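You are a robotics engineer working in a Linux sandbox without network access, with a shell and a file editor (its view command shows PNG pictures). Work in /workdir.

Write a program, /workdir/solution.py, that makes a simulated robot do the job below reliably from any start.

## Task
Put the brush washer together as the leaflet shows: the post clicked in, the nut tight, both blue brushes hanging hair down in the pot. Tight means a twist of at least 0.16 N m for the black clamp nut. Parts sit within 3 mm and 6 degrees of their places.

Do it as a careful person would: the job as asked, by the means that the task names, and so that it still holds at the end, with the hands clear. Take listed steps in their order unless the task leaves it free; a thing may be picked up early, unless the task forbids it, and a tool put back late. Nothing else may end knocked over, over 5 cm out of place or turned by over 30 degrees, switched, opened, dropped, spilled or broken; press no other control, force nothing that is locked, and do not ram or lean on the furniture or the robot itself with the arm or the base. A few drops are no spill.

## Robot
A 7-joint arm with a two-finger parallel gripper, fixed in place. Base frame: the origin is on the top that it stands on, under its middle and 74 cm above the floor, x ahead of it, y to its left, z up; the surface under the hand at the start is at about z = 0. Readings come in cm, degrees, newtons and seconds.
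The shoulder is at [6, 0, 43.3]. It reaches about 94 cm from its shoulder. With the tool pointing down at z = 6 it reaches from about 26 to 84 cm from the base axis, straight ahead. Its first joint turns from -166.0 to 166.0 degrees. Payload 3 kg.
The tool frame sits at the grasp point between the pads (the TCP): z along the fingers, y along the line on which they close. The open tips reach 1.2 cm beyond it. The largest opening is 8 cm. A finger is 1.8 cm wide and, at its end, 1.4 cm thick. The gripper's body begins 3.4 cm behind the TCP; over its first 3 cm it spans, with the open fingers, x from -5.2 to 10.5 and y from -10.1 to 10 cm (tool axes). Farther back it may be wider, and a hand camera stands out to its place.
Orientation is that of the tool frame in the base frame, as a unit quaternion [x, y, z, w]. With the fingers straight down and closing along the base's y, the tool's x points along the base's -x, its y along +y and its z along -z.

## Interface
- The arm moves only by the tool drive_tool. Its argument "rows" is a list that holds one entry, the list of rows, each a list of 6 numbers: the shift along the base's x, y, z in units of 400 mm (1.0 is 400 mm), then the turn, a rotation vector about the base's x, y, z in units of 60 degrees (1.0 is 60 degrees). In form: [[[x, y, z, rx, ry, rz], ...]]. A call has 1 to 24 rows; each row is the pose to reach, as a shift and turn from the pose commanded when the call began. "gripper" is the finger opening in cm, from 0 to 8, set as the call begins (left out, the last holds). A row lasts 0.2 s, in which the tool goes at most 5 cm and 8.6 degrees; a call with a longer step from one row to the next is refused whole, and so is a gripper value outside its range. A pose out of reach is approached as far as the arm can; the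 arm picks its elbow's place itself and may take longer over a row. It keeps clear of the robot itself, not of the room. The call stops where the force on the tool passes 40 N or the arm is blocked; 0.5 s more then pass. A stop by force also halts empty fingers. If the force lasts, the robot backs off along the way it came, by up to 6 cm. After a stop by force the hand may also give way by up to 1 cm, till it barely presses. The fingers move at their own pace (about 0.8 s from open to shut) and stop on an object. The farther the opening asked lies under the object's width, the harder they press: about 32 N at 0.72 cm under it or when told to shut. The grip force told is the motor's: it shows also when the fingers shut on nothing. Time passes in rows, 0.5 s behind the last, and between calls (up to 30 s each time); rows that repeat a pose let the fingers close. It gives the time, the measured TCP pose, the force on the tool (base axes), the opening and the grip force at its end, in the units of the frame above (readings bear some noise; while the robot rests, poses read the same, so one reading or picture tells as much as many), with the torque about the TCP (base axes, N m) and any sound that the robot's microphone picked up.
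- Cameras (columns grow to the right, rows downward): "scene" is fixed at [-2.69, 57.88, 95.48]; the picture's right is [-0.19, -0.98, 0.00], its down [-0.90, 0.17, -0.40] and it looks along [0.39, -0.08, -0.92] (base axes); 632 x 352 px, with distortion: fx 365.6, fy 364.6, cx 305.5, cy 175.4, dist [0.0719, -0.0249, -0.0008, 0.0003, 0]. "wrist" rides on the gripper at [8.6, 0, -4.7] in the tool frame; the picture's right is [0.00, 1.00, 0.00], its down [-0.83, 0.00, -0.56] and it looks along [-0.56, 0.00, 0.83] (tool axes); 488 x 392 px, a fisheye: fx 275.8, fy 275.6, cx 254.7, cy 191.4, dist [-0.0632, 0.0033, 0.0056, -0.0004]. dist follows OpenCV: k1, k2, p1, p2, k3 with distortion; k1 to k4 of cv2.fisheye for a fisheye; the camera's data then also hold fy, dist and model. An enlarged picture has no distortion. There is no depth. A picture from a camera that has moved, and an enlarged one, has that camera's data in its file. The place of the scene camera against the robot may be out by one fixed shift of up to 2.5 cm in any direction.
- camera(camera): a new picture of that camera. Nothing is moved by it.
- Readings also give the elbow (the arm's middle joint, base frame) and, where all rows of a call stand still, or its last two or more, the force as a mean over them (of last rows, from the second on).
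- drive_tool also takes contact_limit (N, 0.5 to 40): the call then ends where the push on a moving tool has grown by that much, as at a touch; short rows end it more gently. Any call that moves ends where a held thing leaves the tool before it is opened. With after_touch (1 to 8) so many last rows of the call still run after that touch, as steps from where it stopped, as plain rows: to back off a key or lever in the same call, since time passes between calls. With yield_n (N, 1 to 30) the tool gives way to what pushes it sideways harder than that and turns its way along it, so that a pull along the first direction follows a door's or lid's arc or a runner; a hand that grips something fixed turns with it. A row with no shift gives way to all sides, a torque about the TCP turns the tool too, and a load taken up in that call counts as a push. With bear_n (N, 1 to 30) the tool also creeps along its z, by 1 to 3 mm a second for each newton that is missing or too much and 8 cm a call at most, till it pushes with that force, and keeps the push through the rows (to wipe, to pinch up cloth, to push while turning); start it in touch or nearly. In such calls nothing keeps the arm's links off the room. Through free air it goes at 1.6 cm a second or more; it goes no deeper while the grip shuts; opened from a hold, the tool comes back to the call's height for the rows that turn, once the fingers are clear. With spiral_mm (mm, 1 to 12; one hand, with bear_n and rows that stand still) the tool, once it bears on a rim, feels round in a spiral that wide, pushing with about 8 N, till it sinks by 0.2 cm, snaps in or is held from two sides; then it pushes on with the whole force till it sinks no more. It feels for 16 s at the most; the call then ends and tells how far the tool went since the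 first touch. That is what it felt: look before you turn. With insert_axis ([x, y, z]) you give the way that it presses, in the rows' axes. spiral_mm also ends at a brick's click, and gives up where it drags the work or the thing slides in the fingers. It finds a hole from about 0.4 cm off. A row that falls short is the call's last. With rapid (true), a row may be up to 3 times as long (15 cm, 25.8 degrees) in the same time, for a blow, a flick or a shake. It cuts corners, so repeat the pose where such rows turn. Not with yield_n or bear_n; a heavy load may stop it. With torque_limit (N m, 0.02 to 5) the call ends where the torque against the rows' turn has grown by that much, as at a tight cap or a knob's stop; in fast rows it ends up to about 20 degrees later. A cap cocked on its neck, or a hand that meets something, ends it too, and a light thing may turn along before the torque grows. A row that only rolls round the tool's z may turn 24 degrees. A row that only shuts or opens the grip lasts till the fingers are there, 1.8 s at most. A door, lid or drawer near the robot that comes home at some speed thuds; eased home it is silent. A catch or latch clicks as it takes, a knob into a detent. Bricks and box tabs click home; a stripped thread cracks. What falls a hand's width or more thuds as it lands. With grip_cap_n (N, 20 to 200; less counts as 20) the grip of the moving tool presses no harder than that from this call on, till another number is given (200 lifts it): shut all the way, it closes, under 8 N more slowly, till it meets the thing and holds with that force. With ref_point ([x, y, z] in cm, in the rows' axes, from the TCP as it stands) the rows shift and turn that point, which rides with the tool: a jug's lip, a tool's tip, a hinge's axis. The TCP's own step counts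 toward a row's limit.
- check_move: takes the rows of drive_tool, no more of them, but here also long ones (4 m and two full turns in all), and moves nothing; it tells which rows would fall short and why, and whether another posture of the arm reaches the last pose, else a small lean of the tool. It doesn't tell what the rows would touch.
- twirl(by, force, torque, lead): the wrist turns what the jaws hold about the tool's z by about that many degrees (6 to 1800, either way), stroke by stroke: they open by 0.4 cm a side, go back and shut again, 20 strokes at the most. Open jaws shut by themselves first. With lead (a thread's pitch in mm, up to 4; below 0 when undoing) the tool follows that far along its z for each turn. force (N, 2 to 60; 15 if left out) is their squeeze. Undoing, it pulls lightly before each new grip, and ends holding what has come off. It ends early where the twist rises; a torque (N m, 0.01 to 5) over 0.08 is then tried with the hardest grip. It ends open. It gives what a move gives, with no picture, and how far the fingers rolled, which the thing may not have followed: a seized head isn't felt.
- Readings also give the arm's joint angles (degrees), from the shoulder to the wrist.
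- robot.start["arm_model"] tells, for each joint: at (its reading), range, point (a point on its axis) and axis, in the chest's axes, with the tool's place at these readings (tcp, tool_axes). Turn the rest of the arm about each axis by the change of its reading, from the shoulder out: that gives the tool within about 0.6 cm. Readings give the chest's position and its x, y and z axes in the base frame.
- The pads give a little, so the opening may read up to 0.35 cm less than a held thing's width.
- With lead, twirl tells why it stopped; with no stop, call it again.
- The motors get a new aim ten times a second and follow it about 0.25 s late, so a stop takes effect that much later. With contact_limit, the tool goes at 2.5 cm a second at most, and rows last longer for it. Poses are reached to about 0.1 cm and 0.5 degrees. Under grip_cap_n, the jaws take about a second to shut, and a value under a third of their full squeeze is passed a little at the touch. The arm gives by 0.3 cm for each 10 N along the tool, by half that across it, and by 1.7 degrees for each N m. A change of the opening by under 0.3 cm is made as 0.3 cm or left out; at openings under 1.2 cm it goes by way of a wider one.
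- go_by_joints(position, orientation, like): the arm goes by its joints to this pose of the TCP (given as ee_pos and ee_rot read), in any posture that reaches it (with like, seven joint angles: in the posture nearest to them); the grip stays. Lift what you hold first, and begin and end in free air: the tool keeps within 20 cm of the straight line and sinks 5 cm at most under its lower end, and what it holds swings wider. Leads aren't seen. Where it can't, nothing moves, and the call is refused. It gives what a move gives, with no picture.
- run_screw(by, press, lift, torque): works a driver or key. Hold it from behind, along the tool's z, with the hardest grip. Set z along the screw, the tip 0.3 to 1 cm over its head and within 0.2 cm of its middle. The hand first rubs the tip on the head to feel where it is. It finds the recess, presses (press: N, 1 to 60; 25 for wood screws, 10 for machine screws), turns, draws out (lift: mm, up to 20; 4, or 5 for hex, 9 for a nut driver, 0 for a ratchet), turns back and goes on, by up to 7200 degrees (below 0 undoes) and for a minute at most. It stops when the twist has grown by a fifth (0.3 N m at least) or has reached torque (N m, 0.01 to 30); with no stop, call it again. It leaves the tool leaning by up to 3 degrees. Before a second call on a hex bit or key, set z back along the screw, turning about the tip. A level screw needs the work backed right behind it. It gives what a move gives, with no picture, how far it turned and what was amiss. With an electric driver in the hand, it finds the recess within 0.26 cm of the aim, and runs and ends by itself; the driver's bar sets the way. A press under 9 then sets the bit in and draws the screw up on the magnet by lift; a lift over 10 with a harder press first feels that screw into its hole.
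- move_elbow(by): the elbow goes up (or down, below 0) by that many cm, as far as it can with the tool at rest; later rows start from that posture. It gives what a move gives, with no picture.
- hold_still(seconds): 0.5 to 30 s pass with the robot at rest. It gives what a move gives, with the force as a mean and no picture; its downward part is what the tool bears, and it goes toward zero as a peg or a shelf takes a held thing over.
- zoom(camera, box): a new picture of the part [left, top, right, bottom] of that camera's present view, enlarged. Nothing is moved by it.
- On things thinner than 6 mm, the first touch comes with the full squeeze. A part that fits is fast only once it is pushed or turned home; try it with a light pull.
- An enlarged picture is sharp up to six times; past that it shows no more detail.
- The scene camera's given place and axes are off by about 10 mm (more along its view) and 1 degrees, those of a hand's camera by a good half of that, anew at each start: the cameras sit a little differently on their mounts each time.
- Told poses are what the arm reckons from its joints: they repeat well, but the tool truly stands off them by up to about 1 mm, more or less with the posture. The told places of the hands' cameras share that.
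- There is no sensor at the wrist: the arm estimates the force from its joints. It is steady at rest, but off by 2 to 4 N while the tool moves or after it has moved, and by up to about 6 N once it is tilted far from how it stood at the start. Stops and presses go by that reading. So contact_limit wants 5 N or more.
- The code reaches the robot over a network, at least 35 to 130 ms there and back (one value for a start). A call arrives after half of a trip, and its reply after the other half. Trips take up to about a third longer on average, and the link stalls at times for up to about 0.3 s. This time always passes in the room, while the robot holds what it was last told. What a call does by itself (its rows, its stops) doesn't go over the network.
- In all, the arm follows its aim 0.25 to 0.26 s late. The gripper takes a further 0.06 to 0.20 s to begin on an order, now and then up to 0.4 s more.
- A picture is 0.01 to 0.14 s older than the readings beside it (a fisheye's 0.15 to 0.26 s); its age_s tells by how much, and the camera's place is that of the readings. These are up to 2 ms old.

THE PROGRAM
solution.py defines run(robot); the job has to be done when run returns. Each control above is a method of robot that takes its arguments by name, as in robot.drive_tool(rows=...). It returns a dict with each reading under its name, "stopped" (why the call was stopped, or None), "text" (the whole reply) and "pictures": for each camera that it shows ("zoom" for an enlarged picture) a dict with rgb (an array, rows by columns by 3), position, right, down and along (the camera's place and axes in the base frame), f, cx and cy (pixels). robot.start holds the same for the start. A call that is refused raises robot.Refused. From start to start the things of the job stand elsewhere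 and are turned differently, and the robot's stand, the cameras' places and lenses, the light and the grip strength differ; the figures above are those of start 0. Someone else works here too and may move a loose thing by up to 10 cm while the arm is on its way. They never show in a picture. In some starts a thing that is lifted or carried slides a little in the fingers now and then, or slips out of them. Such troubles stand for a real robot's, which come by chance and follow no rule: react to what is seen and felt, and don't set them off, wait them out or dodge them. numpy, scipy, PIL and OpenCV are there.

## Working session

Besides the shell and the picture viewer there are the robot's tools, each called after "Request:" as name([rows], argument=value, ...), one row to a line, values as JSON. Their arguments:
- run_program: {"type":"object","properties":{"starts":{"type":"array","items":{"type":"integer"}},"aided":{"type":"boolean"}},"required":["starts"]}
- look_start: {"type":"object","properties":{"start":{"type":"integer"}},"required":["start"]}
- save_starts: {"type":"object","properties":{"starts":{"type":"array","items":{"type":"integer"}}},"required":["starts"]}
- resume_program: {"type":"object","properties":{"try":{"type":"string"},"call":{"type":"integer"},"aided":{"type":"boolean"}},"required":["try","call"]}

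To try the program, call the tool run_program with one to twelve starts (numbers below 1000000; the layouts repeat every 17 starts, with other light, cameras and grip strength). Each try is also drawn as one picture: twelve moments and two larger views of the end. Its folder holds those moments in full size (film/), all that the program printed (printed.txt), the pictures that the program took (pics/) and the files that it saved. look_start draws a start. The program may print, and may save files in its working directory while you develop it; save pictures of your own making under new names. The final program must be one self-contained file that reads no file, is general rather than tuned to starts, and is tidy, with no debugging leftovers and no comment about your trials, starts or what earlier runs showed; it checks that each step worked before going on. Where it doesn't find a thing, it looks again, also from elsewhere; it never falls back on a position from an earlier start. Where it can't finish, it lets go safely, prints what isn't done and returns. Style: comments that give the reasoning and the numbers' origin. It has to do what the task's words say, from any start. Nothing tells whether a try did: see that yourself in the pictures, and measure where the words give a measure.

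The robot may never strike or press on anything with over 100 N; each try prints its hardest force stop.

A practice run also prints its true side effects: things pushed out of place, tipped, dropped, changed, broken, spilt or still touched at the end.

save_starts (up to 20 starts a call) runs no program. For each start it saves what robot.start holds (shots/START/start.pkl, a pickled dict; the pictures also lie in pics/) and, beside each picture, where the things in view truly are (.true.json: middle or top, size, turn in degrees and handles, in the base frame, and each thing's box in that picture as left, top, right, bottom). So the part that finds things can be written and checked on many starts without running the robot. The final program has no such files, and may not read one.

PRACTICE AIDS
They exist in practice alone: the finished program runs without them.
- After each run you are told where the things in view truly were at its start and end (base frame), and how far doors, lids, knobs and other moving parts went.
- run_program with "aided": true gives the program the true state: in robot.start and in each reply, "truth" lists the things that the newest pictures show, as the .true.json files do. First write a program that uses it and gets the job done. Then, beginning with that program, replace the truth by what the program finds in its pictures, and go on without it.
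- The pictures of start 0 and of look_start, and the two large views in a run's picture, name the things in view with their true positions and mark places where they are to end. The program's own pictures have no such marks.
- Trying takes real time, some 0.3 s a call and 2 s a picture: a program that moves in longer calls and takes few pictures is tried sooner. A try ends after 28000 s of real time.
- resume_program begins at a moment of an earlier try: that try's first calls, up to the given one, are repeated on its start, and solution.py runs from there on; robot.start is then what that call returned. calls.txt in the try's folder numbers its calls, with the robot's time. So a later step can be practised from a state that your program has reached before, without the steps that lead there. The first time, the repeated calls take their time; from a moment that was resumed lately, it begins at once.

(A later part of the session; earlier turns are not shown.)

```bash
cd /workdir && ls && wc -l src/*.py && cat mk.sh && cat src/00_head.py src/10_parts.py
```

```text
calls.py
dev_base.py
dev_collect.py
dev_kin.py
dev_log.py
dev_run_job.py
dev_run_survey.py
dev_util.py
dev_v.py
ev.py
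exp.py
exp_base.py
m1.py
m2.py
m3.py
meas.py
mk.sh
mont.py
moved.py
pics
runs
says.py
shots
show.py
solution.py
src
start0
sub.py
tmp
vv.py
   93 src/00_head.py
  189 src/10_parts.py
  174 src/20_plan.py
   85 src/30_arm.py
  178 src/40_see.py
  126 src/45_find.py
   61 src/50_eye.py
  122 src/60_survey.py
  354 src/70_job.py
 1382 total
cd /workdir; cat src/*.py dev_log.py ${1:-dev_run_job.py} > solution.py; python -m pyflakes solution.py 2>/dev/null | head; python -c "import ast;ast.parse(open('/workdir/solution.py').read())"
"""Puts the brush washer together in the leaflet's order: pot, sieve, post, hanger, nut, brushes.

The hand camera first surveys the table and is calibrated on the foot.  Each part is then measured
just before it is gripped, and again in the fingers above its place, by fitting its known edges to
the pictures.  It is set in under force limits and looked at once more before the next step begins.

Lengths are in cm, forces in N, angles in degrees (joint vectors in radians).  A pose is a 4x4
matrix in the base frame.
"""
import heapq
from typing import NamedTuple

import cv2
import numpy as np
from scipy import ndimage
from scipy.optimize import least_squares
from scipy.spatial.transform import Rotation


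class Setback(Exception):
    """A step did not go as planned; it may be tried again after a fresh look."""


# ---------------------------------------------------------------- poses

UP = np.array([0.0, 0.0, 1.0])


def shift(x=0.0, y=0.0, z=0.0):
    pose = np.eye(4)
    pose[:3, 3] = x, y, z
    return pose


def turn(x=0.0, y=0.0, z=0.0):
    """The pose that turns by this rotation vector."""
    pose = np.eye(4)
    pose[:3, :3] = cv2.Rodrigues(np.radians([x, y, z], dtype=float))[0]
    return pose


def inverse(pose):
    return np.linalg.inv(pose)


def carry(pose, points):
    """Points given in the frame of the pose, in the frame that the pose is given in."""
    return np.asarray(points, float) @ pose[:3, :3].T + pose[:3, 3]


def unit(vectors):
    return vectors / np.maximum(np.linalg.norm(vectors, axis=-1, keepdims=True), 1e-12)


def evenly(items, most):
    return items[np.linspace(0, len(items), min(most, len(items)), endpoint=False).astype(int)]


def heading(pose):
    return np.degrees(np.arctan2(pose[1, 0], pose[0, 0]))


def tilt(pose):
    return np.degrees(np.arccos(np.clip(pose[2, 2], -1, 1)))


def gap(a, b):
    return np.linalg.norm(a[:3, 3] - b[:3, 3])


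def raised(pose, height):
    return shift(z=height) @ pose


def backed(tool, distance):
    """The tool pose drawn back along its fingers."""
    return tool @ shift(z=-distance)


def rotation_vectors(matrices):
    """Rotation vectors (radians) of a stack of rotation matrices."""
    m = matrices
    axis = np.stack([m[..., 2, 1] - m[..., 1, 2], m[..., 0, 2] - m[..., 2, 0],
                     m[..., 1, 0] - m[..., 0, 1]], -1)
    angle = np.arctan2(np.linalg.norm(axis, axis=-1), np.trace(m, axis1=-2, axis2=-1) - 1)
    return unit(axis) * angle[..., None]


def fingers_down(yaw=0.0, lean=0.0):
    """Tool turned so that its camera side heads to yaw; a positive lean lifts the camera side."""
    return turn(z=yaw) @ turn(x=180) @ turn(y=lean)


# ---------------------------------------------------------------- shapes

def beyond(a, b):
    """Signed distance from a corner, given the signed distances from its two square faces."""
    return np.hypot(np.maximum(a, 0), np.maximum(b, 0)) + np.minimum(np.maximum(a, b), 0)


def along_lines(lines, spacing):
    """Points spread along straight lines, and the lines' direction at each."""
    points, ways = [], []
    for a, b in np.array(lines, float):
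        count = int(np.clip(np.linalg.norm(b - a) / spacing, 1, 40))
        points.append(a + (b - a) * ((np.arange(count)[:, None] + 1) / (count + 1)))
        ways.append(np.tile(unit(b - a), (count, 1)))
    return np.concatenate(points), np.concatenate(ways)


class Prism:
    """An upright convex solid between two heights.  One of no height is a hole's rim on a face."""

    def __init__(self, outline, bottom, top, colour=None):
        self.corners, self.bottom, self.top, self.colour = np.array(outline, float), bottom, top, colour
        normals = unit((np.roll(self.corners, -1, 0) - self.corners)[:, ::-1] * (1, -1))
        self.normals = np.r_[np.c_[normals, np.zeros(len(normals))], [UP, -UP]]
        self.offsets = np.r_[(normals * self.corners).sum(1), top, -bottom]

    def beside(self, points):
        return (points @ self.normals[:-2].T - self.offsets[:-2]).max(-1)

    def distance(self, points):
        return beyond(self.beside(points), np.maximum(self.bottom - points[..., 2], points[..., 2] - self.top))

    def edges(self, eye, spacing):
        rims = [np.c_[self.corners, np.full(len(self.corners), z)] for z in sorted({self.bottom, self.top})]
        lines = [line for rim in rims for line in zip(rim, np.roll(rim, -1, 0))]
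        return along_lines(lines + (list(zip(*rims)) if len(rims) > 1 else []), spacing)

    def hides(self, points, eye):
        """Whether the line from each point to the eye passes through it, not just along its skin."""
        slope = (eye - points) @ self.normals.T + 1e-9
        crossing = (self.offsets - 0.02 - points @ self.normals.T) / slope
        return np.where(slope < 0, crossing, 0).max(1).clip(0) < np.where(slope > 0, crossing, 1).min(1).clip(max=1)


def box(half_x, half_y, bottom, top, colour=None, x=0.0, y=0.0):
    return Prism([(x + a * half_x, y + b * half_y) for a, b in ((-1, -1), (1, -1), (1, 1), (-1, 1))],
                 bottom, top, colour)


class Rod(Prism):
    """A round upright solid.  One that runs on smoothly to a given radius at its top shows no rims."""

    def __init__(self, radius, bottom, top, colour=None, x=0.0, y=0.0, to=None):
        self.centre, self.radii = np.array([x, y, 0.0]), (radius, to or radius)
        self.smooth = to is not None
        super().__init__(self.ring(np.arange(16) * np.pi / 8, min(self.radii), 0)[:, :2], bottom, top, colour)

    def ring(self, angles, radius, z):
        return self.centre + np.c_[radius * np.cos(angles), radius * np.sin(angles), np.full(len(angles), z)]

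    def beside(self, points):
        return np.hypot(points[..., 0] - self.centre[0], points[..., 1] - self.centre[1]) - max(self.radii)

    def edges(self, eye, spacing):
        found, ends = [np.zeros((2, 0, 3))], list(zip(self.radii, (self.bottom, self.top)))
        for radius, z in () if self.smooth else dict.fromkeys(ends):
            angles = np.linspace(0, 2 * np.pi, int(np.clip(2 * np.pi * radius / spacing, 4, 90)), endpoint=False)
            found.append((self.ring(angles, radius, z), np.c_[-np.sin(angles), np.cos(angles), 0 * angles]))
        x, y, z = eye - self.centre
        if self.top > self.bottom:
            # Its sides show where a line from the eye just touches it, as wide as it is at the eye's height.
            wide = self.radii[0] + (self.radii[1] - self.radii[0]) * (z - self.bottom) / (self.top - self.bottom)
            if abs(wide) < np.hypot(x, y):
                angles = np.arctan2(y, x) + np.arccos(wide / np.hypot(x, y)) * np.array([-1, 1])
                found.append(along_lines(list(zip(*(self.ring(angles, *end) for end in ends))), spacing))
        return tuple(np.concatenate(each) for each in zip(*found))


def rim(radius, z, colour=None, x=0.0, y=0.0):
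    return Rod(radius, z, z, colour, x, y)


class Cup(Rod):
    """A rod that is open at its top, so that what is in it shows through its mouth."""

    def hides(self, points, eye):
        mouth = points + (eye - points) * ((self.top - points[:, 2:]) / (eye[2] - points[:, 2:] + 1e-9))
        return super().hides(points, eye) & (np.maximum(self.beside(points), self.beside(mouth)) > 0)


# ---------------------------------------------------------------- the parts
# Sizes were measured in close-up pictures.  The parts' own frames have z up as assembled, and:
#   foot    origin under its middle, x towards the round recess
#   pot, sieve, nut    origin under their middle
#   post    origin at the shoulder that sits on the foot
#   hanger  origin under its square hole, x towards the brush holes
#   brush   origin at the collar's face that rests on the hanger
#   page    origin at the middle of its lower edge, y up the page

FOOT_TOP, SOCKET_X, RECESS_X, RECESS_FLOOR = 1.8, -5.49, 2.5, 1.0
POT_FLOOR = 0.4
POST_SHOULDER, POST_TOP, POST_BOTTOM, BLOCK_TOP = 10.0, 12.0, -1.4, 2.0
HANGER_TOP, HOLES = 1.0, ((8.0, -2.0), (8.0, 2.0))
NUT_TOP, PITCH = 1.3, 0.1
BRUSH_ON_REST, REST_FLOOR = 1.6, 0.4

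SOLIDS = {
    "foot": [box(7.8, 5.2, 0, FOOT_TOP, "green"), rim(4.3, FOOT_TOP, x=RECESS_X),
             box(0.71, 0.71, FOOT_TOP, FOOT_TOP, x=SOCKET_X)],
    "pot": [Cup(4.2, 0.04, 6.04, "grey"), rim(4.09, 6.04), rim(4.09, POT_FLOOR)],
    "sieve": [Rod(2.5, 0, 0.85), Rod(3.6, 0.85, 1.15), Rod(0.3, 1.15, 5.5), Rod(0.7, 5.5, 7.0, "black")],
    "post": [box(0.6, 0.6, POST_BOTTOM, 0), box(0.8, 0.8, 0, POST_SHOULDER),
             box(0.5, 0.5, POST_SHOULDER, 10.7), Rod(0.3, 10.9, POST_TOP)],
    "block": [box(3, 3, 0, BLOCK_TOP, "wood")],
    "hanger": [Prism([(-1.3, -1.3), (6.5, -3.2), (9.4, -3.2), (9.4, 3.2), (6.5, 3.2), (-1.3, 1.3)],
                     0, HANGER_TOP, "red"), box(0.53, 0.53, HANGER_TOP, HANGER_TOP),
               *(rim(0.48, HANGER_TOP, x=x, y=y) for x, y in HOLES)],
    "nut": [Rod(0.7, 0, 0.45), rim(1.38, 0.45), Rod(1.38, 0.45, NUT_TOP, to=1.33), rim(1.33, NUT_TOP, "black"),
            rim(0.32, NUT_TOP)],
    "brush": [Rod(0.375, -3.8, 0, "blue"), rim(0.685, 0), Rod(0.685, 0, 2.3, "black", to=0.685),
              Rod(0.685, 2.3, 3.0, to=0.42), rim(0.42, 3.0), Rod(0.375, 3.0, 4.9, "blue", to=0.375),
              Rod(0.375, 4.9, 8.37, "blue", to=0.205), rim(0.205, 8.37), Rod(0.315, -6.0, -3.8, to=0.375),
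              rim(0.315, -6.0), Rod(0.36, -6.75, -6.0, "brown", to=0.315), Rod(0.03, -8.45, -6.75, "brown", to=0.36)],
    "rest": [box(3.9, 4.3, 0, REST_FLOOR), box(3.9, 0.5, 0, 1.3, y=-3.8), box(3.9, 0.5, 0, 1.3, y=3.8)],
    # The plate that the robot is bolted to, above the table; the arm's base and trunk; the camera's pole.
    "robot": [box(18, 17.6, 6.5, 10.2, x=-3, y=4.3), box(11.5, 9.5, 0, 24, x=1.5), Rod(7.5, 24, 45, x=6),
              Rod(3.2, 10, 120, x=-16.1, y=17.2)],
    "wall": [box(300, 10, 0, 200, y=10)],
    "skirting": [box(70, 0.1, 0, 0)],
    # Until the parts are found, anything as tall as the post in its block may stand anywhere.
    "unknown": [box(200, 200, 0, BLOCK_TOP + POST_TOP)],
    # The leaflet's page with its largest drawings, and the folded card that bears it.
    "page": [Prism([(6.6, 3.2), (12.2, 2.2), (12.2, 6.4), (6.6, 5.4)], 0, 0, "red"),
             box(5.1, 3.4, 0, 0, x=10.1, y=4.3), box(21, 14.85, 0, 0, y=14.85), box(20.3, 4.4, 0, 0, y=13.7),
             Prism([(-18.9, 21.4), (-12.2, 19.9), (-10.3, 22.3), (-16.8, 24.0)], 0, 0, "green"),
             box(1.2, 0.4, 0, 0, "red", -15.0, 15.6), box(1.3, 0.4, 0, 0, "red", -10.8, 6.0),
             box(0.8, 0.5, 0, 0, "green", 5.9, 1.6), box(0.8, 0.5, 0, 0, "green", 5.9, 7.0)],
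    "leaflet": [Prism([(0, 0), (19.3, 0), (13.4, 26.5)], -21, 21)],
}
PAGE_SLOPE = turn(x=63.2)
LEAFLET_OF_PAGE = inverse(PAGE_SLOPE) @ turn(z=90) @ turn(x=90)

# Where the parts belong, in the foot's frame.
SEAT = {"pot": shift(RECESS_X, 0, RECESS_FLOOR),
        "sieve": shift(RECESS_X, 0, RECESS_FLOOR + POT_FLOOR),
        "post": shift(SOCKET_X, 0, FOOT_TOP),
        "hanger": shift(SOCKET_X, 0, FOOT_TOP + POST_SHOULDER),
        "nut": shift(SOCKET_X, 0, FOOT_TOP + POST_SHOULDER + HANGER_TOP)}


def kind(name):
    """'brush 1' and 'brush 2' are both of the kind 'brush'."""
    return name.split()[0]


def bodies(name):
    """The solids of a thing, without the rims drawn on them."""
    return [solid for solid in SOLIDS[kind(name)] if solid.top > solid.bottom]


def load_of(held):
    """Balls (x, y, z, radius) along the edges of a held part, to keep it clear of things."""
    points = [carry(hold, Prism.edges(solid, UP, 1.0)[0]) for name, hold in held.items() for solid in bodies(name)]
    points = evenly(np.concatenate([np.zeros((0, 3)), *points]), 70)
    return np.c_[points, np.full(len(points), 0.1)]


class World(dict):
    """The last seen pose of each thing, by name."""

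    def __init__(self):
        super().__init__(robot=np.eye(4))
        self.table = 0.0

    def but(self, *names):
        """The things that may hide the named ones."""
        return {name: pose for name, pose in self.items() if name not in (*names, "unknown", "wall", "rest")}

    def distance(self, points, skip=()):
        """How far each point is from the nearest thing; negative inside one."""
        nearest = np.full(points.shape[:-1], 99.0) if "table" in skip else points[..., 2] - self.table
        for name, pose in self.items():
            if name not in skip:
                local = carry(inverse(pose), points)
                for solid in bodies(name):
                    nearest = np.minimum(nearest, solid.distance(local))
        return nearest
```

```bash
cd /workdir && cat src/20_plan.py src/30_arm.py
```

```text
# ---------------------------------------------------------------- the arm's shape, postures and paths

FINGER_REACH, FINGER_HALF = 1.2, 0.9     # the tips beyond the TCP, and half a finger's width

# The hand as balls in the tool frame: body, the block on its back, camera and stalk, flange, wrist.
HAND_BALLS = np.array(
    [(x, y, -4.4, 1.0) for x in (-2, 0, 2) for y in np.linspace(-9.1, 9.1, 11)]
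    + [(0, y, z, 3.1) for y in (-7.2, -3.6, 0, 3.6, 7.2) for z in (-6.8, -11.0)]
    + [(-4.2, y, z, 1.0) for y in (-1.2, 1.2) for z in (-4.6, -7.2)]
    + [(9.0, 0, -5.3, 2.1), (6.3, 0, -6.8, 1.2), (4.0, 0, -7.8, 1.2)]
    + [(0, 0, -13.7, 5.0), (0, 0, -19.5, 5.5), (0, 0, -23.5, 5.5)])
HAND_MARGIN, ARM_MARGIN = 0.5, 1.5       # least room; the elbow's place is less certain than the hand's


def finger_balls(opening):
    half = opening / 2
    one = [(x, half + y, z, 0.45) for x in (-0.5, 0.5) for y in (0.45, 0.95) for z in (0.75, -0.3)]
    one = np.array(one + [(0, half + 1.4, -1.5, 0.9), (0, half + 1.9, -2.8, 0.9)])
    return np.r_[one, one * (1, -1, 1, 1)]


class Planner:
    """Kinematics from the arm's model, and the choice of postures and paths that keep clear."""

    def __init__(self, start, world):
        model, axes = start["arm_model"], np.array(start["chest axes"])
        self.world = world
        self.zero = np.radians(model["at"])
        self.low, self.high = np.radians(model["range"]).T
        self.points = np.array(model["point"]) @ axes + start["chest position"]
        self.axes = unit(np.array(model["axis"]) @ axes)
        self.cross = np.cross(np.eye(3), self.axes[:, None])
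        self.tool = shift(*(np.array(model["tcp"]) @ axes + start["chest position"]))
        self.tool[:3, :3] = Rotation.from_matrix((np.array(model["tool_axes"]) @ axes).T).as_matrix()
        self.shoulder = self.points[1]
        self.random = np.random.default_rng(0)

    def forward(self, joints):
        """Tool poses, and each joint's point and axis, for a stack of postures."""
        count = len(joints)
        pose = np.tile(np.eye(4), (count, 1, 1))
        points, axes = np.zeros((2, count, 7, 3))
        for j, (point, axis, cross) in enumerate(zip(self.points, self.axes, self.cross)):
            points[:, j] = pose[:, :3, :3] @ point + pose[:, :3, 3]
            axes[:, j] = pose[:, :3, :3] @ axis
            angle = (joints[:, j] - self.zero[j])[:, None, None]
            pose[:, :3, :3] = pose[:, :3, :3] @ (np.eye(3) + np.sin(angle) * cross
                                                 + (1 - np.cos(angle)) * (cross @ cross))
            pose[:, :3, 3] = points[:, j] - pose[:, :3, :3] @ point
        return pose @ self.tool, points, axes

    def solve(self, poses, joints, rounds=45, relax=1.0):
        """Damped least-squares postures for the poses, and whether each is reached.

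        With relax, the spare freedom draws the joints off their ends and the elbow upright."""
        arm = 30.0                       # cm that count as much as one radian
        middle, half = (self.low + self.high) / 2, (self.high - self.low) / 2
        for count in range(rounds + 1):
            now, points, axes = self.forward(joints)
            error = np.c_[(poses[:, :3, 3] - now[:, :3, 3]) / arm,
                          rotation_vectors(poses[:, :3, :3] @ now[:, :3, :3].swapaxes(1, 2))]
            if count == rounds:
                return joints, np.linalg.norm(error, axis=1) * arm < 0.1
            columns = np.concatenate([np.cross(axes, now[:, None, :3, 3] - points) / arm, axes], 2)
            jacobian = columns.swapaxes(1, 2)
            drift = -0.3 * ((joints - middle) / half) ** 9
            drift[:, 2] -= 0.05 * joints[:, 2]
            drift *= relax * (count < rounds - 8)
            wanted = error[..., None] - jacobian @ drift[..., None]
            step = drift + (columns @ np.linalg.solve(jacobian @ columns + 1e-3 * np.eye(6), wanted))[..., 0]
            step /= np.maximum(np.abs(step).max(1, keepdims=True) / 0.4, 1)
            joints = np.clip(joints + step, self.low + 0.04, self.high - 0.04)

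    def room(self, poses, balls, skip=()):
        """The least distance between the things and balls that ride on each of the poses."""
        centres = balls[:, :3] @ poses[:, :3, :3].swapaxes(1, 2) + poses[:, None, :3, 3]
        return (self.world.distance(centres, skip) - balls[:, 3]).min(1)

    def arm_room(self, points, axes):
        """The same for elbow, forearm and wrist, whose strut lies to one side of the sixth joint."""
        elbow, wrist, along, side = points[:, 3], points[:, 4], axes[:, 4], axes[:, 5]
        centres = np.stack([elbow, wrist - 30 * along, wrist - 22 * along, wrist - 14 * along + 7 * side,
                            wrist - 7 * along + 8 * side, wrist + 7 * side, wrist], 1)
        return (self.world.distance(centres) - (8, 6.5, 6, 4.5, 4.5, 5.5, 6)).min(1)

    def strain(self, joints):
        """A cost for postures near a joint's end, near the stretched arm or with the elbow swung out."""
        spare = np.degrees(np.minimum(joints - self.low, self.high - joints))
        stretch = np.maximum(60 - np.degrees(joints[:, 3]), 0)       # the arm is straight at 27
        return ((np.maximum(15 - spare, 0) / 7) ** 2).sum(1) + (stretch / 11) ** 2 \
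            + 0.4 * np.abs(joints[:, 2]) + 0.2 * np.abs(joints[:, 4])

    def rate(self, moves, joints, opening, skip=(), load=np.zeros((0, 4))):
        """Costs (inf where it can't be done) and first postures of moves, each a run of tool poses.

        The fingers, and a load, may touch the things named in skip."""
        moves = np.array(moves)
        count, steps = moves.shape[:2]
        flat = moves.reshape(-1, 4, 4)
        room = self.room(flat, HAND_BALLS) - HAND_MARGIN
        fingers = self.room(flat, np.r_[finger_balls(opening), load], (*skip, "table"))
        room = np.minimum(room, np.where(fingers > 0, 1.5 + fingers, -1)).reshape(count, steps).min(1)
        costs, postures = np.full(count, np.inf), np.zeros((count, 7))
        free = np.flatnonzero(room > 0)
        if not len(free):
            return costs, postures

        # Seeds: the wrist straight or rolled to either side, the last joint at either side of its middle.
        seeds = np.array([(0, 0.3, 0, 2.1, roll, 0.6 + 0.3 * abs(roll), last)
                          for roll in (0, 1.3, -1.3) for last in (-2.4, -0.8, 0.8)])
        index = np.repeat(free, len(seeds))
        trial = np.tile(seeds, (len(free), 1))
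        wrist = moves[index, -1, :3, 3] - 20 * moves[index, -1, :3, 2] - self.shoulder
        trial[:, 0] = np.arctan2(wrist[:, 1], wrist[:, 0])
        trial, reached = self.solve(moves[index, steps // 2], trial)
        index, trial = index[reached], trial[reached]
        if not len(index):
            return costs, postures
        first, reached = self.solve(moves[index, 0], trial, 15, 0)
        trial, strain, least = first, 0, room[index]
        for step in range(steps):
            trial, there = self.solve(moves[index, step], trial, 10, 0)
            reached &= there
            strain = np.maximum(strain, self.strain(trial))
            least = np.minimum(least, self.arm_room(*self.forward(trial)[1:]) - ARM_MARGIN)
        cost = strain + 0.5 * np.maximum(3 - least, 0) ** 2 + 0.15 * np.abs(first - joints).sum(1)
        for i in np.flatnonzero(reached & (least > 0)):
            if cost[i] < costs[index[i]]:
                costs[index[i]], postures[index[i]] = cost[i], first[i]
        return costs, postures

    def path(self, start, goal, balls):
        """Postures from start to goal between which the joints can run evenly without touching."""
        def room(joints):
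            poses, points, axes = self.forward(joints)
            return np.minimum(self.room(poses, balls), self.arm_room(points, axes) - 1), poses

        ends = np.array([start, goal])
        end_room, end_poses = room(ends)

        def clear(a, b, margin):
            # The margin wanted on the way narrows to what there is at the two ends.
            joints = np.linspace(a, b, int(np.abs(a - b).max() / 0.03) + 3)
            found, poses = room(joints)
            away = np.linalg.norm(poses[:, None, :3, 3] - end_poses[:, :3, 3], axis=2)
            return (found >= np.minimum(margin, (end_room - 0.2 * np.abs(end_room) - 0.1 + 0.15 * away).min(1))).all()

        # Stations on the way: both ends lifted, and postures with the hand high and drawn in.
        lifts = np.array([raised(pose, height) for pose in end_poses for height in (6, 13, 22)])
        lifted, reached = self.solve(lifts, np.repeat(ends, 3, 0), 20, 0)
        mix = self.random.random((45, 1))
        loose = start * mix + goal * (1 - mix) + self.random.normal(0, 0.25, (45, 7))
        loose[:, 1] -= self.random.uniform(0.1, 0.8, 45)
        own = np.repeat(ends, 4, 0)
        own[:, 1] -= np.tile((0.1, 0.2, 0.35, 0.55), 2)
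        stations = np.clip(np.r_[lifted[reached], own, loose], self.low + 0.1, self.high - 0.1)
        nodes = np.r_[ends, stations[room(stations)[0] > 3]]
        lengths = np.linalg.norm((nodes[:, None] - nodes) * (1.5, 1.5, 1, 1, 0.6, 0.6, 0.3), axis=2)
        for margin in (4.0, 2.0):
            queue, done = [(0.0, 0.0, [0])], set()
            while queue:
                _, length, route = heapq.heappop(queue)
                here = route[-1]
                if here in done or (len(route) > 1 and not clear(nodes[route[-2]], nodes[here], margin)):
                    continue
                if here == 1:
                    return nodes[route]
                done.add(here)
                for other in set(range(len(nodes))) - done:
                    further = length + lengths[here, other] + 0.1
                    heapq.heappush(queue, (further + lengths[other, 1], further, route + [other]))
        raise Setback("no clear way for the arm")


# ---------------------------------------------------------------- moving

class Arm:
    """Moves the robot and keeps track of its last readings and of the pose last commanded."""

    def __init__(self, robot, planner):
        self.robot, self.planner = robot, planner
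        self.opening = 8.0
        self.held = {}                   # the held part's pose in the tool frame, by its name
        self.heard = ""
        self.note(robot.start)
        self.aim = self.pose

    def note(self, reply):
        self.reply = reply
        self.pose = shift(*reply["ee_pos"])
        self.pose[:3, :3] = Rotation.from_quat(reply["ee_rot"]).as_matrix()
        self.joints = np.radians(reply["joint angles"])
        self.width = reply["width"]
        self.force = np.array(reply.get("mean force", reply["wrist_force"]))
        self.heard += " " + str(reply.get("heard", ""))
        return reply

    @property
    def load(self):
        return load_of(self.held)

    def rows_to(self, goal, fractions):
        move = (goal[:3, 3] - self.aim[:3, 3]) / 40
        spin = np.degrees(rotation_vectors(goal[:3, :3] @ self.aim[:3, :3].T)) / 60
        return [[(np.r_[move, spin] * fraction).tolist() for fraction in fractions]]

    def line(self, goal, step=3.0, rest=0, **options):
        """Goes straight to the pose, step cm a row, and rests there; False if it was stopped."""
        while True:
            angle = np.degrees(np.linalg.norm(rotation_vectors(goal[:3, :3] @ self.aim[:3, :3].T)))
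            count = max(int(np.ceil(max(gap(goal, self.aim) / step, angle / 6))), 1)
            now = min(count, 24 - rest)
            fractions = [(i + 1) / count for i in range(now)] + [1.0] * (rest if now == count else 0)
            rows = self.rows_to(goal, fractions)
            if self.note(self.robot.drive_tool(rows=rows, **options))["stopped"]:
                self.aim = self.pose
                return False
            if now == count:
                self.aim = goal
                return True
            last = np.array(rows[0][-1])
            position = self.aim[:3, 3] + 40 * last[:3]
            self.aim = turn(*(60 * last[3:])) @ self.aim
            self.aim[:3, 3] = position

    def grip(self, opening, **options):
        self.opening = opening
        self.note(self.robot.drive_tool(rows=[[[0.0] * 6]], gripper=opening, **options))
        return self.width

    def travel(self, goal, posture):
        """Goes to the pose, in that posture, by a path that keeps clear of everything known."""
        route = self.planner.path(self.joints, posture, np.r_[HAND_BALLS, finger_balls(self.width), self.load])
        # Short legs keep the robot's own joint motion near the one that was checked.
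        legs = np.concatenate([np.linspace(a, b, int(np.abs((b - a) * (1, 1, 1, 1, 1, 1, 0.5)).max() / 0.8) + 2)[1:]
                               for a, b in zip(route, route[1:])])
        poses = self.planner.forward(legs)[0]
        poses[-1] = goal
        for pose, joints in zip(poses, legs):
            try:
                reply = self.robot.go_by_joints(
                    position=pose[:3, 3].tolist(), like=np.degrees(joints).tolist(),
                    orientation=Rotation.from_matrix(pose[:3, :3]).as_quat().tolist())
            except self.robot.Refused as refusal:
                raise Setback(f"the arm refused its way ({refusal})")
            self.note(reply)
            self.aim = self.pose if reply["stopped"] else pose
            if reply["stopped"] or gap(self.pose, pose) > 1:
                raise Setback(f"the arm was stopped on its way ({reply['stopped']})")

    def go(self, moves, skip=()):
        """Travels to the beginning of the best of the moves; tells which, or None if none can be made."""
        costs, postures = self.planner.rate(moves, self.joints, self.width, skip, self.load)
        if np.isinf(costs.min()):
            return None
        self.travel(moves[costs.argmin()][0], postures[costs.argmin()])
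        return costs.argmin()
```

```bash
cd /workdir && cat src/40_see.py src/45_find.py
```

```text
# ---------------------------------------------------------------- pictures

def nudge(x):
    """The small change of pose given as a shift and a rotation vector."""
    return shift(*x[:3]) @ turn(*x[3:6])


def hand_solids(width):
    """What the hand hides from its own camera, in the tool frame: pads, their holders and the body."""
    fingers = [box(half_x, (outer - inner) / 2, back, front, y=side * (width + inner + outer) / 2)
               for side in (-1, 1)
               for half_x, inner, outer, back, front in ((1.0, -0.05, 1.5, -1.3, 1.3), (1.1, 0.5, 3.0, -3.4, -0.6))]
    return fingers + [box(2.2, 10.2, -12, -3.3)]


def colours_of(rgb):
    """Maps, 0 to 1, of how well each pixel has the colours of the parts.  The bare table counts as white."""
    rgb = cv2.GaussianBlur(rgb.astype(np.float32), (0, 0), 0.7)
    least = rgb.min(2)
    low, high = np.percentile(least, (70, 95))
    red, green, blue = np.moveaxis(rgb / np.maximum(rgb[(least >= low) & (least <= high)].mean(0), 1), 2, 0)
    light = (red + green + blue) / 3 + 0.02
    warm, yellow = (red - green) / light, (green - blue) / light

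    def ramp(values, none, full):
        return np.clip((values - none) / (full - none), 0, 1)

    # The limits lie between what the parts, and the floor and furniture, showed under many lights.
    return {"green": ramp(warm, -0.02, -0.15) * ramp(yellow, -0.25, -0.1), "red": ramp(warm, 0.35, 0.7),
            "blue": ramp(yellow, -0.1, -0.35), "wood": ramp(yellow, 0.1, 0.17) * ramp(warm, 0.6, 0.35) * (warm > 0),
            "black": ramp(light, 0.6, 0.35) * ramp(np.hypot(warm, yellow), 0.4, 0.2),
            "brown": ramp(warm, 0.08, 0.25), "grey": ramp(np.hypot(warm, yellow), 0.25, 0.12)}


class View:
    """A picture of the hand camera, with the tool's pose and what the hand hid at that time."""

    def __init__(self, picture, tool, mount, width, held=None):
        self.picture, self.tool, self.mount = picture, tool, mount
        self.size = np.array(picture["rgb"].shape[1::-1])
        # The square root evens out the grain between dark and bright.
        self.image = cv2.GaussianBlur(np.sqrt(picture["rgb"].astype(np.float32) / 255), (0, 0), 0.7)
        self.hand = hand_solids(width)
        self.held = held or {}
        self.colours = colours_of(picture["rgb"])

    @property
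    def camera(self):
        return self.tool @ self.mount

    def project(self, points):
        """Pixels of points in the camera's frame."""
        lens = self.picture
        if "dist" not in lens:
            return lens["f"] * points[..., :2] / np.maximum(points[..., 2:], 0.1) + (lens["cx"], lens["cy"])
        side = np.hypot(points[..., 0], points[..., 1]) + 1e-9
        angle = np.arctan2(side, points[..., 2])
        bent = angle * np.polyval([*lens["dist"][::-1], 1], angle ** 2) / side
        # The fisheye counts from the corner of its first pixel, the arrays from that pixel's middle.
        return points[..., :2] * bent[..., None] * (lens["f"], lens["fy"]) + (lens["cx"] - 0.5, lens["cy"] - 0.5)

    def pixels(self, points):
        return self.project(carry(inverse(self.camera), points))

    def covers(self, pixels):
        """Whether pixels lie in the picture, and off the fisheye's dark corners."""
        inside = ((pixels > 3) & (pixels < self.size - 4)).all(-1)
        if "dist" in self.picture:
            inside &= np.linalg.norm(pixels - (self.picture["cx"], self.picture["cy"]), axis=-1) < FISHEYE_RIM
        return inside

    def shows(self, points, things):
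        """Whether points are in the picture and not behind the hand, its load or one of the things."""
        seen = self.covers(self.pixels(points))
        screens = [(self.tool, self.hand)] + [(pose, bodies(name)) for name, pose in {**self.held, **things}.items()]
        for pose, solids in screens:
            back = inverse(pose)
            local, eye = carry(back, points), carry(back, self.camera[:3, 3])
            for solid in solids:
                seen &= ~solid.hides(local, eye)
        return seen

    def open_to(self, things):
        """The map of a fisheye's pixels that neither the hand nor one of the things covers."""
        lens = self.picture
        columns, rows = (np.linspace(1, side - 2, side // 3) for side in self.size)
        bent = (np.stack(np.meshgrid(columns, rows), -1).reshape(-1, 2) - (lens["cx"], lens["cy"])) / lens["f"]
        angle = wanted = np.linalg.norm(bent, axis=1, keepdims=True)
        for _ in range(6):
            angle = wanted / np.polyval([*lens["dist"][::-1], 1], angle ** 2)
        far = carry(self.camera, 300 * np.c_[np.sin(angle) * unit(bent), np.cos(angle)])
        mask = self.shows(far, things).reshape(len(rows), len(columns)).astype(np.uint8)
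        return cv2.erode(cv2.resize(mask, tuple(self.size), interpolation=cv2.INTER_NEAREST), np.ones((5, 5)))

    def edge_map(self, blur):
        """For each pixel the edge near it, as a vector of twice its angle, about 1 long if it is clear."""
        down, right = (slope - cv2.GaussianBlur(slope, (0, 0), 4) for slope in np.gradient(self.image, axis=(0, 1)))
        xx, xy, yy = (right * right).sum(2), (right * down).sum(2), (down * down).sum(2)
        doubled = np.stack([xx - yy, 2 * xy], -1) / (xx + yy + FAINT ** 2)[..., None]
        return cv2.GaussianBlur(doubled, (0, 0), blur) * np.hypot(1, 0.6 * blur)

    def outline(self, name, pose, things):
        """The edges of a thing that should show: points and directions, in its own frame."""
        eye = carry(inverse(pose), self.camera[:3, 3])
        spacing = 5 * np.linalg.norm(eye) / self.picture["f"]
        points, ways = (np.concatenate(each) for each in
                        zip(*(solid.edges(eye, spacing) for solid in SOLIDS[kind(name)])))
        seen = self.shows(carry(pose, points), {**things, name: pose})
        return points[seen], ways[seen]

    def across(self, points, ways):
        """Pixels of edge points given in the camera's frame, and the directions square to the edges."""
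        pixels = self.project(points)
        return pixels, unit(self.project(points + 0.02 * ways) - pixels)[..., ::-1] * (-1, 1)

    def seek(self, pixels, normals, reach):
        """Offsets along the normals to the best edge within reach pixels, and that edge's contrast."""
        steps = np.linspace(-1, 1, 25) * (reach + 1)
        stride = steps[1] - steps[0]
        spots = (pixels[:, None, None] + normals[:, None, None] * steps[:, None, None]
                 + normals[:, None, None, ::-1] * (-1, 1) * np.arange(-2, 3)[:, None]).astype(np.float32)
        spots = spots.reshape(len(pixels), -1, 2)
        profile = cv2.remap(self.image, spots, None, cv2.INTER_LINEAR, borderMode=cv2.BORDER_REPLICATE)
        profile = profile.reshape(len(pixels), len(steps), 5, 3).mean(2)
        slope = np.linalg.norm(np.gradient(profile, axis=1), axis=2) / min(stride, 1)
        before, here, after = slope[:, :-2], slope[:, 1:-1], slope[:, 2:]
        # Of several edges a near one is preferred, unless it is much fainter.
        merit = ((here >= before) & (here > after)) * here * np.exp(-2 * (steps[1:-1] / reach) ** 2)
        best = np.arange(len(pixels)), merit.argmax(1)
        fine = 0.5 * (before - after)[best] / np.minimum((before - 2 * here + after)[best], -1e-9)
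        return steps[1:-1][best[1]] + stride * fine.clip(-1, 1), here[best] * (merit[best] > 0)


FISHEYE_RIM = 255                        # pixels from the middle
FAINT = 0.012                            # an edge's least slope per pixel, about twice the grain's


def fit(views, place, spread, reach, things):
    """Finds the unknowns that lay the edges of things on those in the pictures.

    place(x, view) gives the things' poses by name, and the camera's pose.  The unknowns are expected
    within spread of zero, the edges within reach cm of where they then lie.  Also gives the share of
    the edges that were found."""
    spread = np.array(spread, float)
    x = np.zeros(len(spread))
    outlines = [{name: view.outline(name, pose, {**things, **poses}) for name, pose in poses.items()}
                for view in views for poses in [place(x, view)[0]]]
    used = [(view, outline) for view, outline in zip(views, outlines) if sum(len(p) for p, _ in outline.values()) > 5]
    if not used:
        return x, 0.0

    def seen(x, view, outline):
        poses, camera = place(x * spread, view)
        frames = {name: inverse(camera) @ pose for name, pose in poses.items()}
        return (np.concatenate([carry(frames[name], points) for name, (points, _) in outline.items()]),
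                np.concatenate([ways @ frames[name][:3, :3].T for name, (_, ways) in outline.items()]))

    for scale in reach * 0.62 ** np.arange(8):
        normal, pull, hits = np.eye(len(x)), -x, []
        for view, outline in used:
            points, ways = seen(x, view, outline)
            pixels, normals = view.across(points, ways)
            per_cm = view.picture["f"] / np.median(np.linalg.norm(points, axis=1))
            span = max(scale * per_cm, 2.0)
            offsets, contrast = view.seek(pixels, normals, span)
            slopes = np.stack([((view.project(seen(x + 0.01 * step, view, outline)[0]) - pixels) * normals).sum(1)
                               for step in np.eye(len(x))], 1) / 0.01
            # Neighbouring points err alike, so each counts as good to a pixel or to 0.2 mm only.
            error = max(1.0, 0.02 * per_cm, span / 3)
            weights = np.clip(contrast / FAINT - 0.7, 0, 2) / 2 / (1 + (2 * offsets / error) ** 2) / error ** 2
            normal += slopes.T @ (slopes * weights[:, None])
            pull += slopes.T @ (offsets * weights)
            hits.append((contrast > FAINT) & (np.abs(offsets) < max(1.0, 0.03 * per_cm)))
        x = x + np.linalg.solve(normal, pull)
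    # A handful of points proves little, however well they fit.
    return x * spread, np.concatenate(hits).sum() / (len(np.concatenate(hits)) + 10)


# ---------------------------------------------------------------- finding things

class Looks:
    """What a thing shows to an eye, in its own frame: edges, and spots of known colour."""

    def __init__(self, parts, eye, seen=None):
        """parts gives the poses of the thing's parts by name; seen tells which points nothing else hides."""
        def shown(points):
            hidden = [solid.hides(carry(inverse(pose), points), carry(inverse(pose), eye))
                      for name, pose in parts.items() for solid in bodies(name)]
            return ~np.any(hidden + [np.zeros(len(points), bool) if seen is None else ~seen(points)], 0)

        points, ways, self.spots = [], [], []
        for name, pose in parts.items():
            for solid in SOLIDS[kind(name)]:
                edge, way = solid.edges(carry(inverse(pose), eye), 0.4)
                keep = shown(carry(pose, edge))
                points.append(carry(pose, edge[keep]))
                ways.append(way[keep] @ pose[:3, :3].T)
                if solid.colour and keep.any():
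                    inward = edge[keep] + 0.4 * (edge[keep].mean(0) - edge[keep])
                    self.spots += [(solid.colour, spot) for spot in carry(pose, evenly(inward, 8))]
        self.points, self.ways = evenly(np.concatenate(points), 120), evenly(np.concatenate(ways), 120)


def pick_out(image, pixels):
    """The image's values at the pixels, and zero outside it."""
    flat = pixels.reshape(-1, 2).astype(np.float32)
    values = [cv2.remap(image, chunk[None], None, cv2.INTER_NEAREST)[0]
              for chunk in np.array_split(flat, len(flat) // 30000 + 1)]
    return np.concatenate(values).reshape(*pixels.shape[:-1], *image.shape[2:])


def likeness(looks, poses, views, masks, grain, most=120):
    """For each pose, 0 to 1, how well the pictures show the thing there, give or take grain cm."""
    points, ways = evenly(looks.points, most), evenly(looks.ways, most)
    spots = [looks.spots[i] for i in evenly(np.arange(len(looks.spots)), most // 2)]
    edge, edge_seen, paint, paint_seen = np.zeros((4, len(poses)))
    for view, mask in zip(views, masks):
        frames = (inverse(view.camera) @ poses).astype(np.float32)
        turns, origins = frames[:, :3, :3].swapaxes(1, 2), frames[:, None, :3, 3]
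        pixels, normals = view.across(points.astype(np.float32) @ turns + origins, ways.astype(np.float32) @ turns)
        blur = 0.4 * grain * view.picture["f"] / np.median(np.linalg.norm(origins, axis=2))
        doubled, seen = pick_out(view.edge_map(max(blur, 0.8)), pixels), pick_out(mask, pixels)
        x, y = np.moveaxis(normals, -1, 0)
        edge += (seen * (doubled[..., 0] * (x * x - y * y) + doubled[..., 1] * 2 * x * y).clip(-0.3, 1)).mean(1)
        edge_seen += seen.mean(1)
        for colour, spot in spots:
            pixel = view.project(spot @ turns + origins[:, 0])
            seen = pick_out(mask, pixel) / len(spots)
            paint += seen * pick_out(view.colours[colour], pixel)
            paint_seen += seen
    # What only a part of one picture bears out counts for less than what several agree on.
    return edge.clip(0) / (edge_seen + 0.3) * (paint / (paint_seen + 0.1) if spots else 1)


def polish(looks, poses, views, masks, grain, spread, axes=np.eye(3)):
    """The likeliest pose, and its likeness, in an ever finer random search round the given ones.

    spread tells how far to search along and about each of the axes."""
    random = np.random.default_rng(0)
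    for scale in (1, 0.4, 0.16):
        poses = np.resize(poses[:100], (1500, 4, 4))
        moves = random.normal(size=(1500, 6)) * spread * scale
        moves[:100] = 0
        poses[:, :3, 3] += moves[:, :3] @ axes.T
        poses[:, :3, :3] = Rotation.from_rotvec(moves[:, 3:] @ axes.T, degrees=True).as_matrix() @ poses[:, :3, :3]
        scores = likeness(looks, poses, views, masks, grain * np.sqrt(scale))
        poses = poses[np.argsort(-scores)]
    return poses[0], scores.max()


def search(parts, resting, views, world, screens, middle, reach, grain=0.5, spins=True):
    """The likeliest pose, and its likeness, of a thing on the table within reach of a middle.

    resting is its pose on a table at height 0, but for where it stands and how it is turned."""
    looks = Looks(parts, carry(inverse(resting), 60 * UP))
    masks = [view.open_to(screens) for view in views]
    # Only where the pictures show the colour of its first spot can that spot be.
    colour, anchor = looks.spots[0]
    anchor = carry(resting, anchor)
    steps = np.arange(-reach, reach + grain, grain)
    places = np.stack(np.meshgrid(middle[0] + steps, middle[1] + steps, anchor[2] + world.table), -1).reshape(-1, 3)
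    seen, painted = np.zeros((2, len(places)))
    for view, mask in zip(views, masks):
        pixels = view.pixels(places)
        seen += pick_out(mask, pixels)
        painted += pick_out(mask * view.colours[colour], pixels)
    places = places[painted > 0.3 * np.maximum(seen, 1)]
    places = places[world.distance(places, {"table", "unknown"} | (set(world) - set(screens))) > 0.4]
    if not len(places):
        return None, 0.0
    radius = np.linalg.norm((carry(resting, looks.points) - anchor)[:, :2], axis=1).mean()
    yaws = np.linspace(0, 360, int(2 * np.pi * radius / grain) if spins else 1, endpoint=False)
    turned = np.array([turn(z=yaw) @ shift(*-anchor) @ resting for yaw in yaws])
    places = evenly(places, 200000 // len(yaws))
    poses = np.repeat(turned, len(places), 0)
    poses[:, :3, 3] += np.tile(places, (len(yaws), 1))
    poses = poses[np.argsort(-likeness(looks, poses, views, masks, grain, 16))[:2500]]
    poses = poses[np.argsort(-likeness(looks, poses, views, masks, grain))]
    return polish(looks, poses, views, masks, grain, np.array([0.6, 0.6, 0, 0, 0, 35 * spins / radius]) * grain)


def calibrate(views, foot, world):
    """The camera's true place on the hand, and the foot's pose, from pictures of the foot from many sides."""
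    corners = np.c_[SOLIDS["foot"][0].corners, np.full(4, FOOT_TOP)]
    # The foot lies flat, on a table at height zero as far as the arm can tell; the camera is off by about 0.5 cm and 0.7 degrees.
    spread = np.array([2, 2, 0.04, 0.03, 0.03, 4, 0.5, 0.5, 0.5, 0.7, 0.7, 0.7])
    sightings = []
    for view in views:
        pose, score = search({"foot": np.eye(4)}, np.eye(4), [view], world, {}, foot[:2, 3], 12)
        if score > 0.25 and pose[:3, 0] @ foot[:3, 0] > 0.95:
            x, _ = fit([view], lambda x, v: ({"foot": pose @ nudge(x)}, v.camera), [1, 1, 1, 1, 1, 2], 0.6, {})
            sightings.append((view, view.pixels(carry(pose @ nudge(x), corners))))

    def misses(x):
        pose, slip = foot @ nudge(x * spread), nudge((x * spread)[6:])
        return np.concatenate([x] + [(view.project(carry(inverse(view.camera @ slip) @ pose, corners)) - pixels).ravel()
                                     for view, pixels in sightings])

    x = least_squares(misses, np.zeros(12), loss="soft_l1").x * spread
    foot, slip = foot @ nudge(x), nudge(x[6:])
    x, share = fit(views, lambda x, v: ({"foot": foot @ nudge(x)}, v.camera @ slip @ nudge(x[6:])), spread, 0.2, {})
    return views[0].mount @ slip @ nudge(x[6:]), foot @ nudge(x), share
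```

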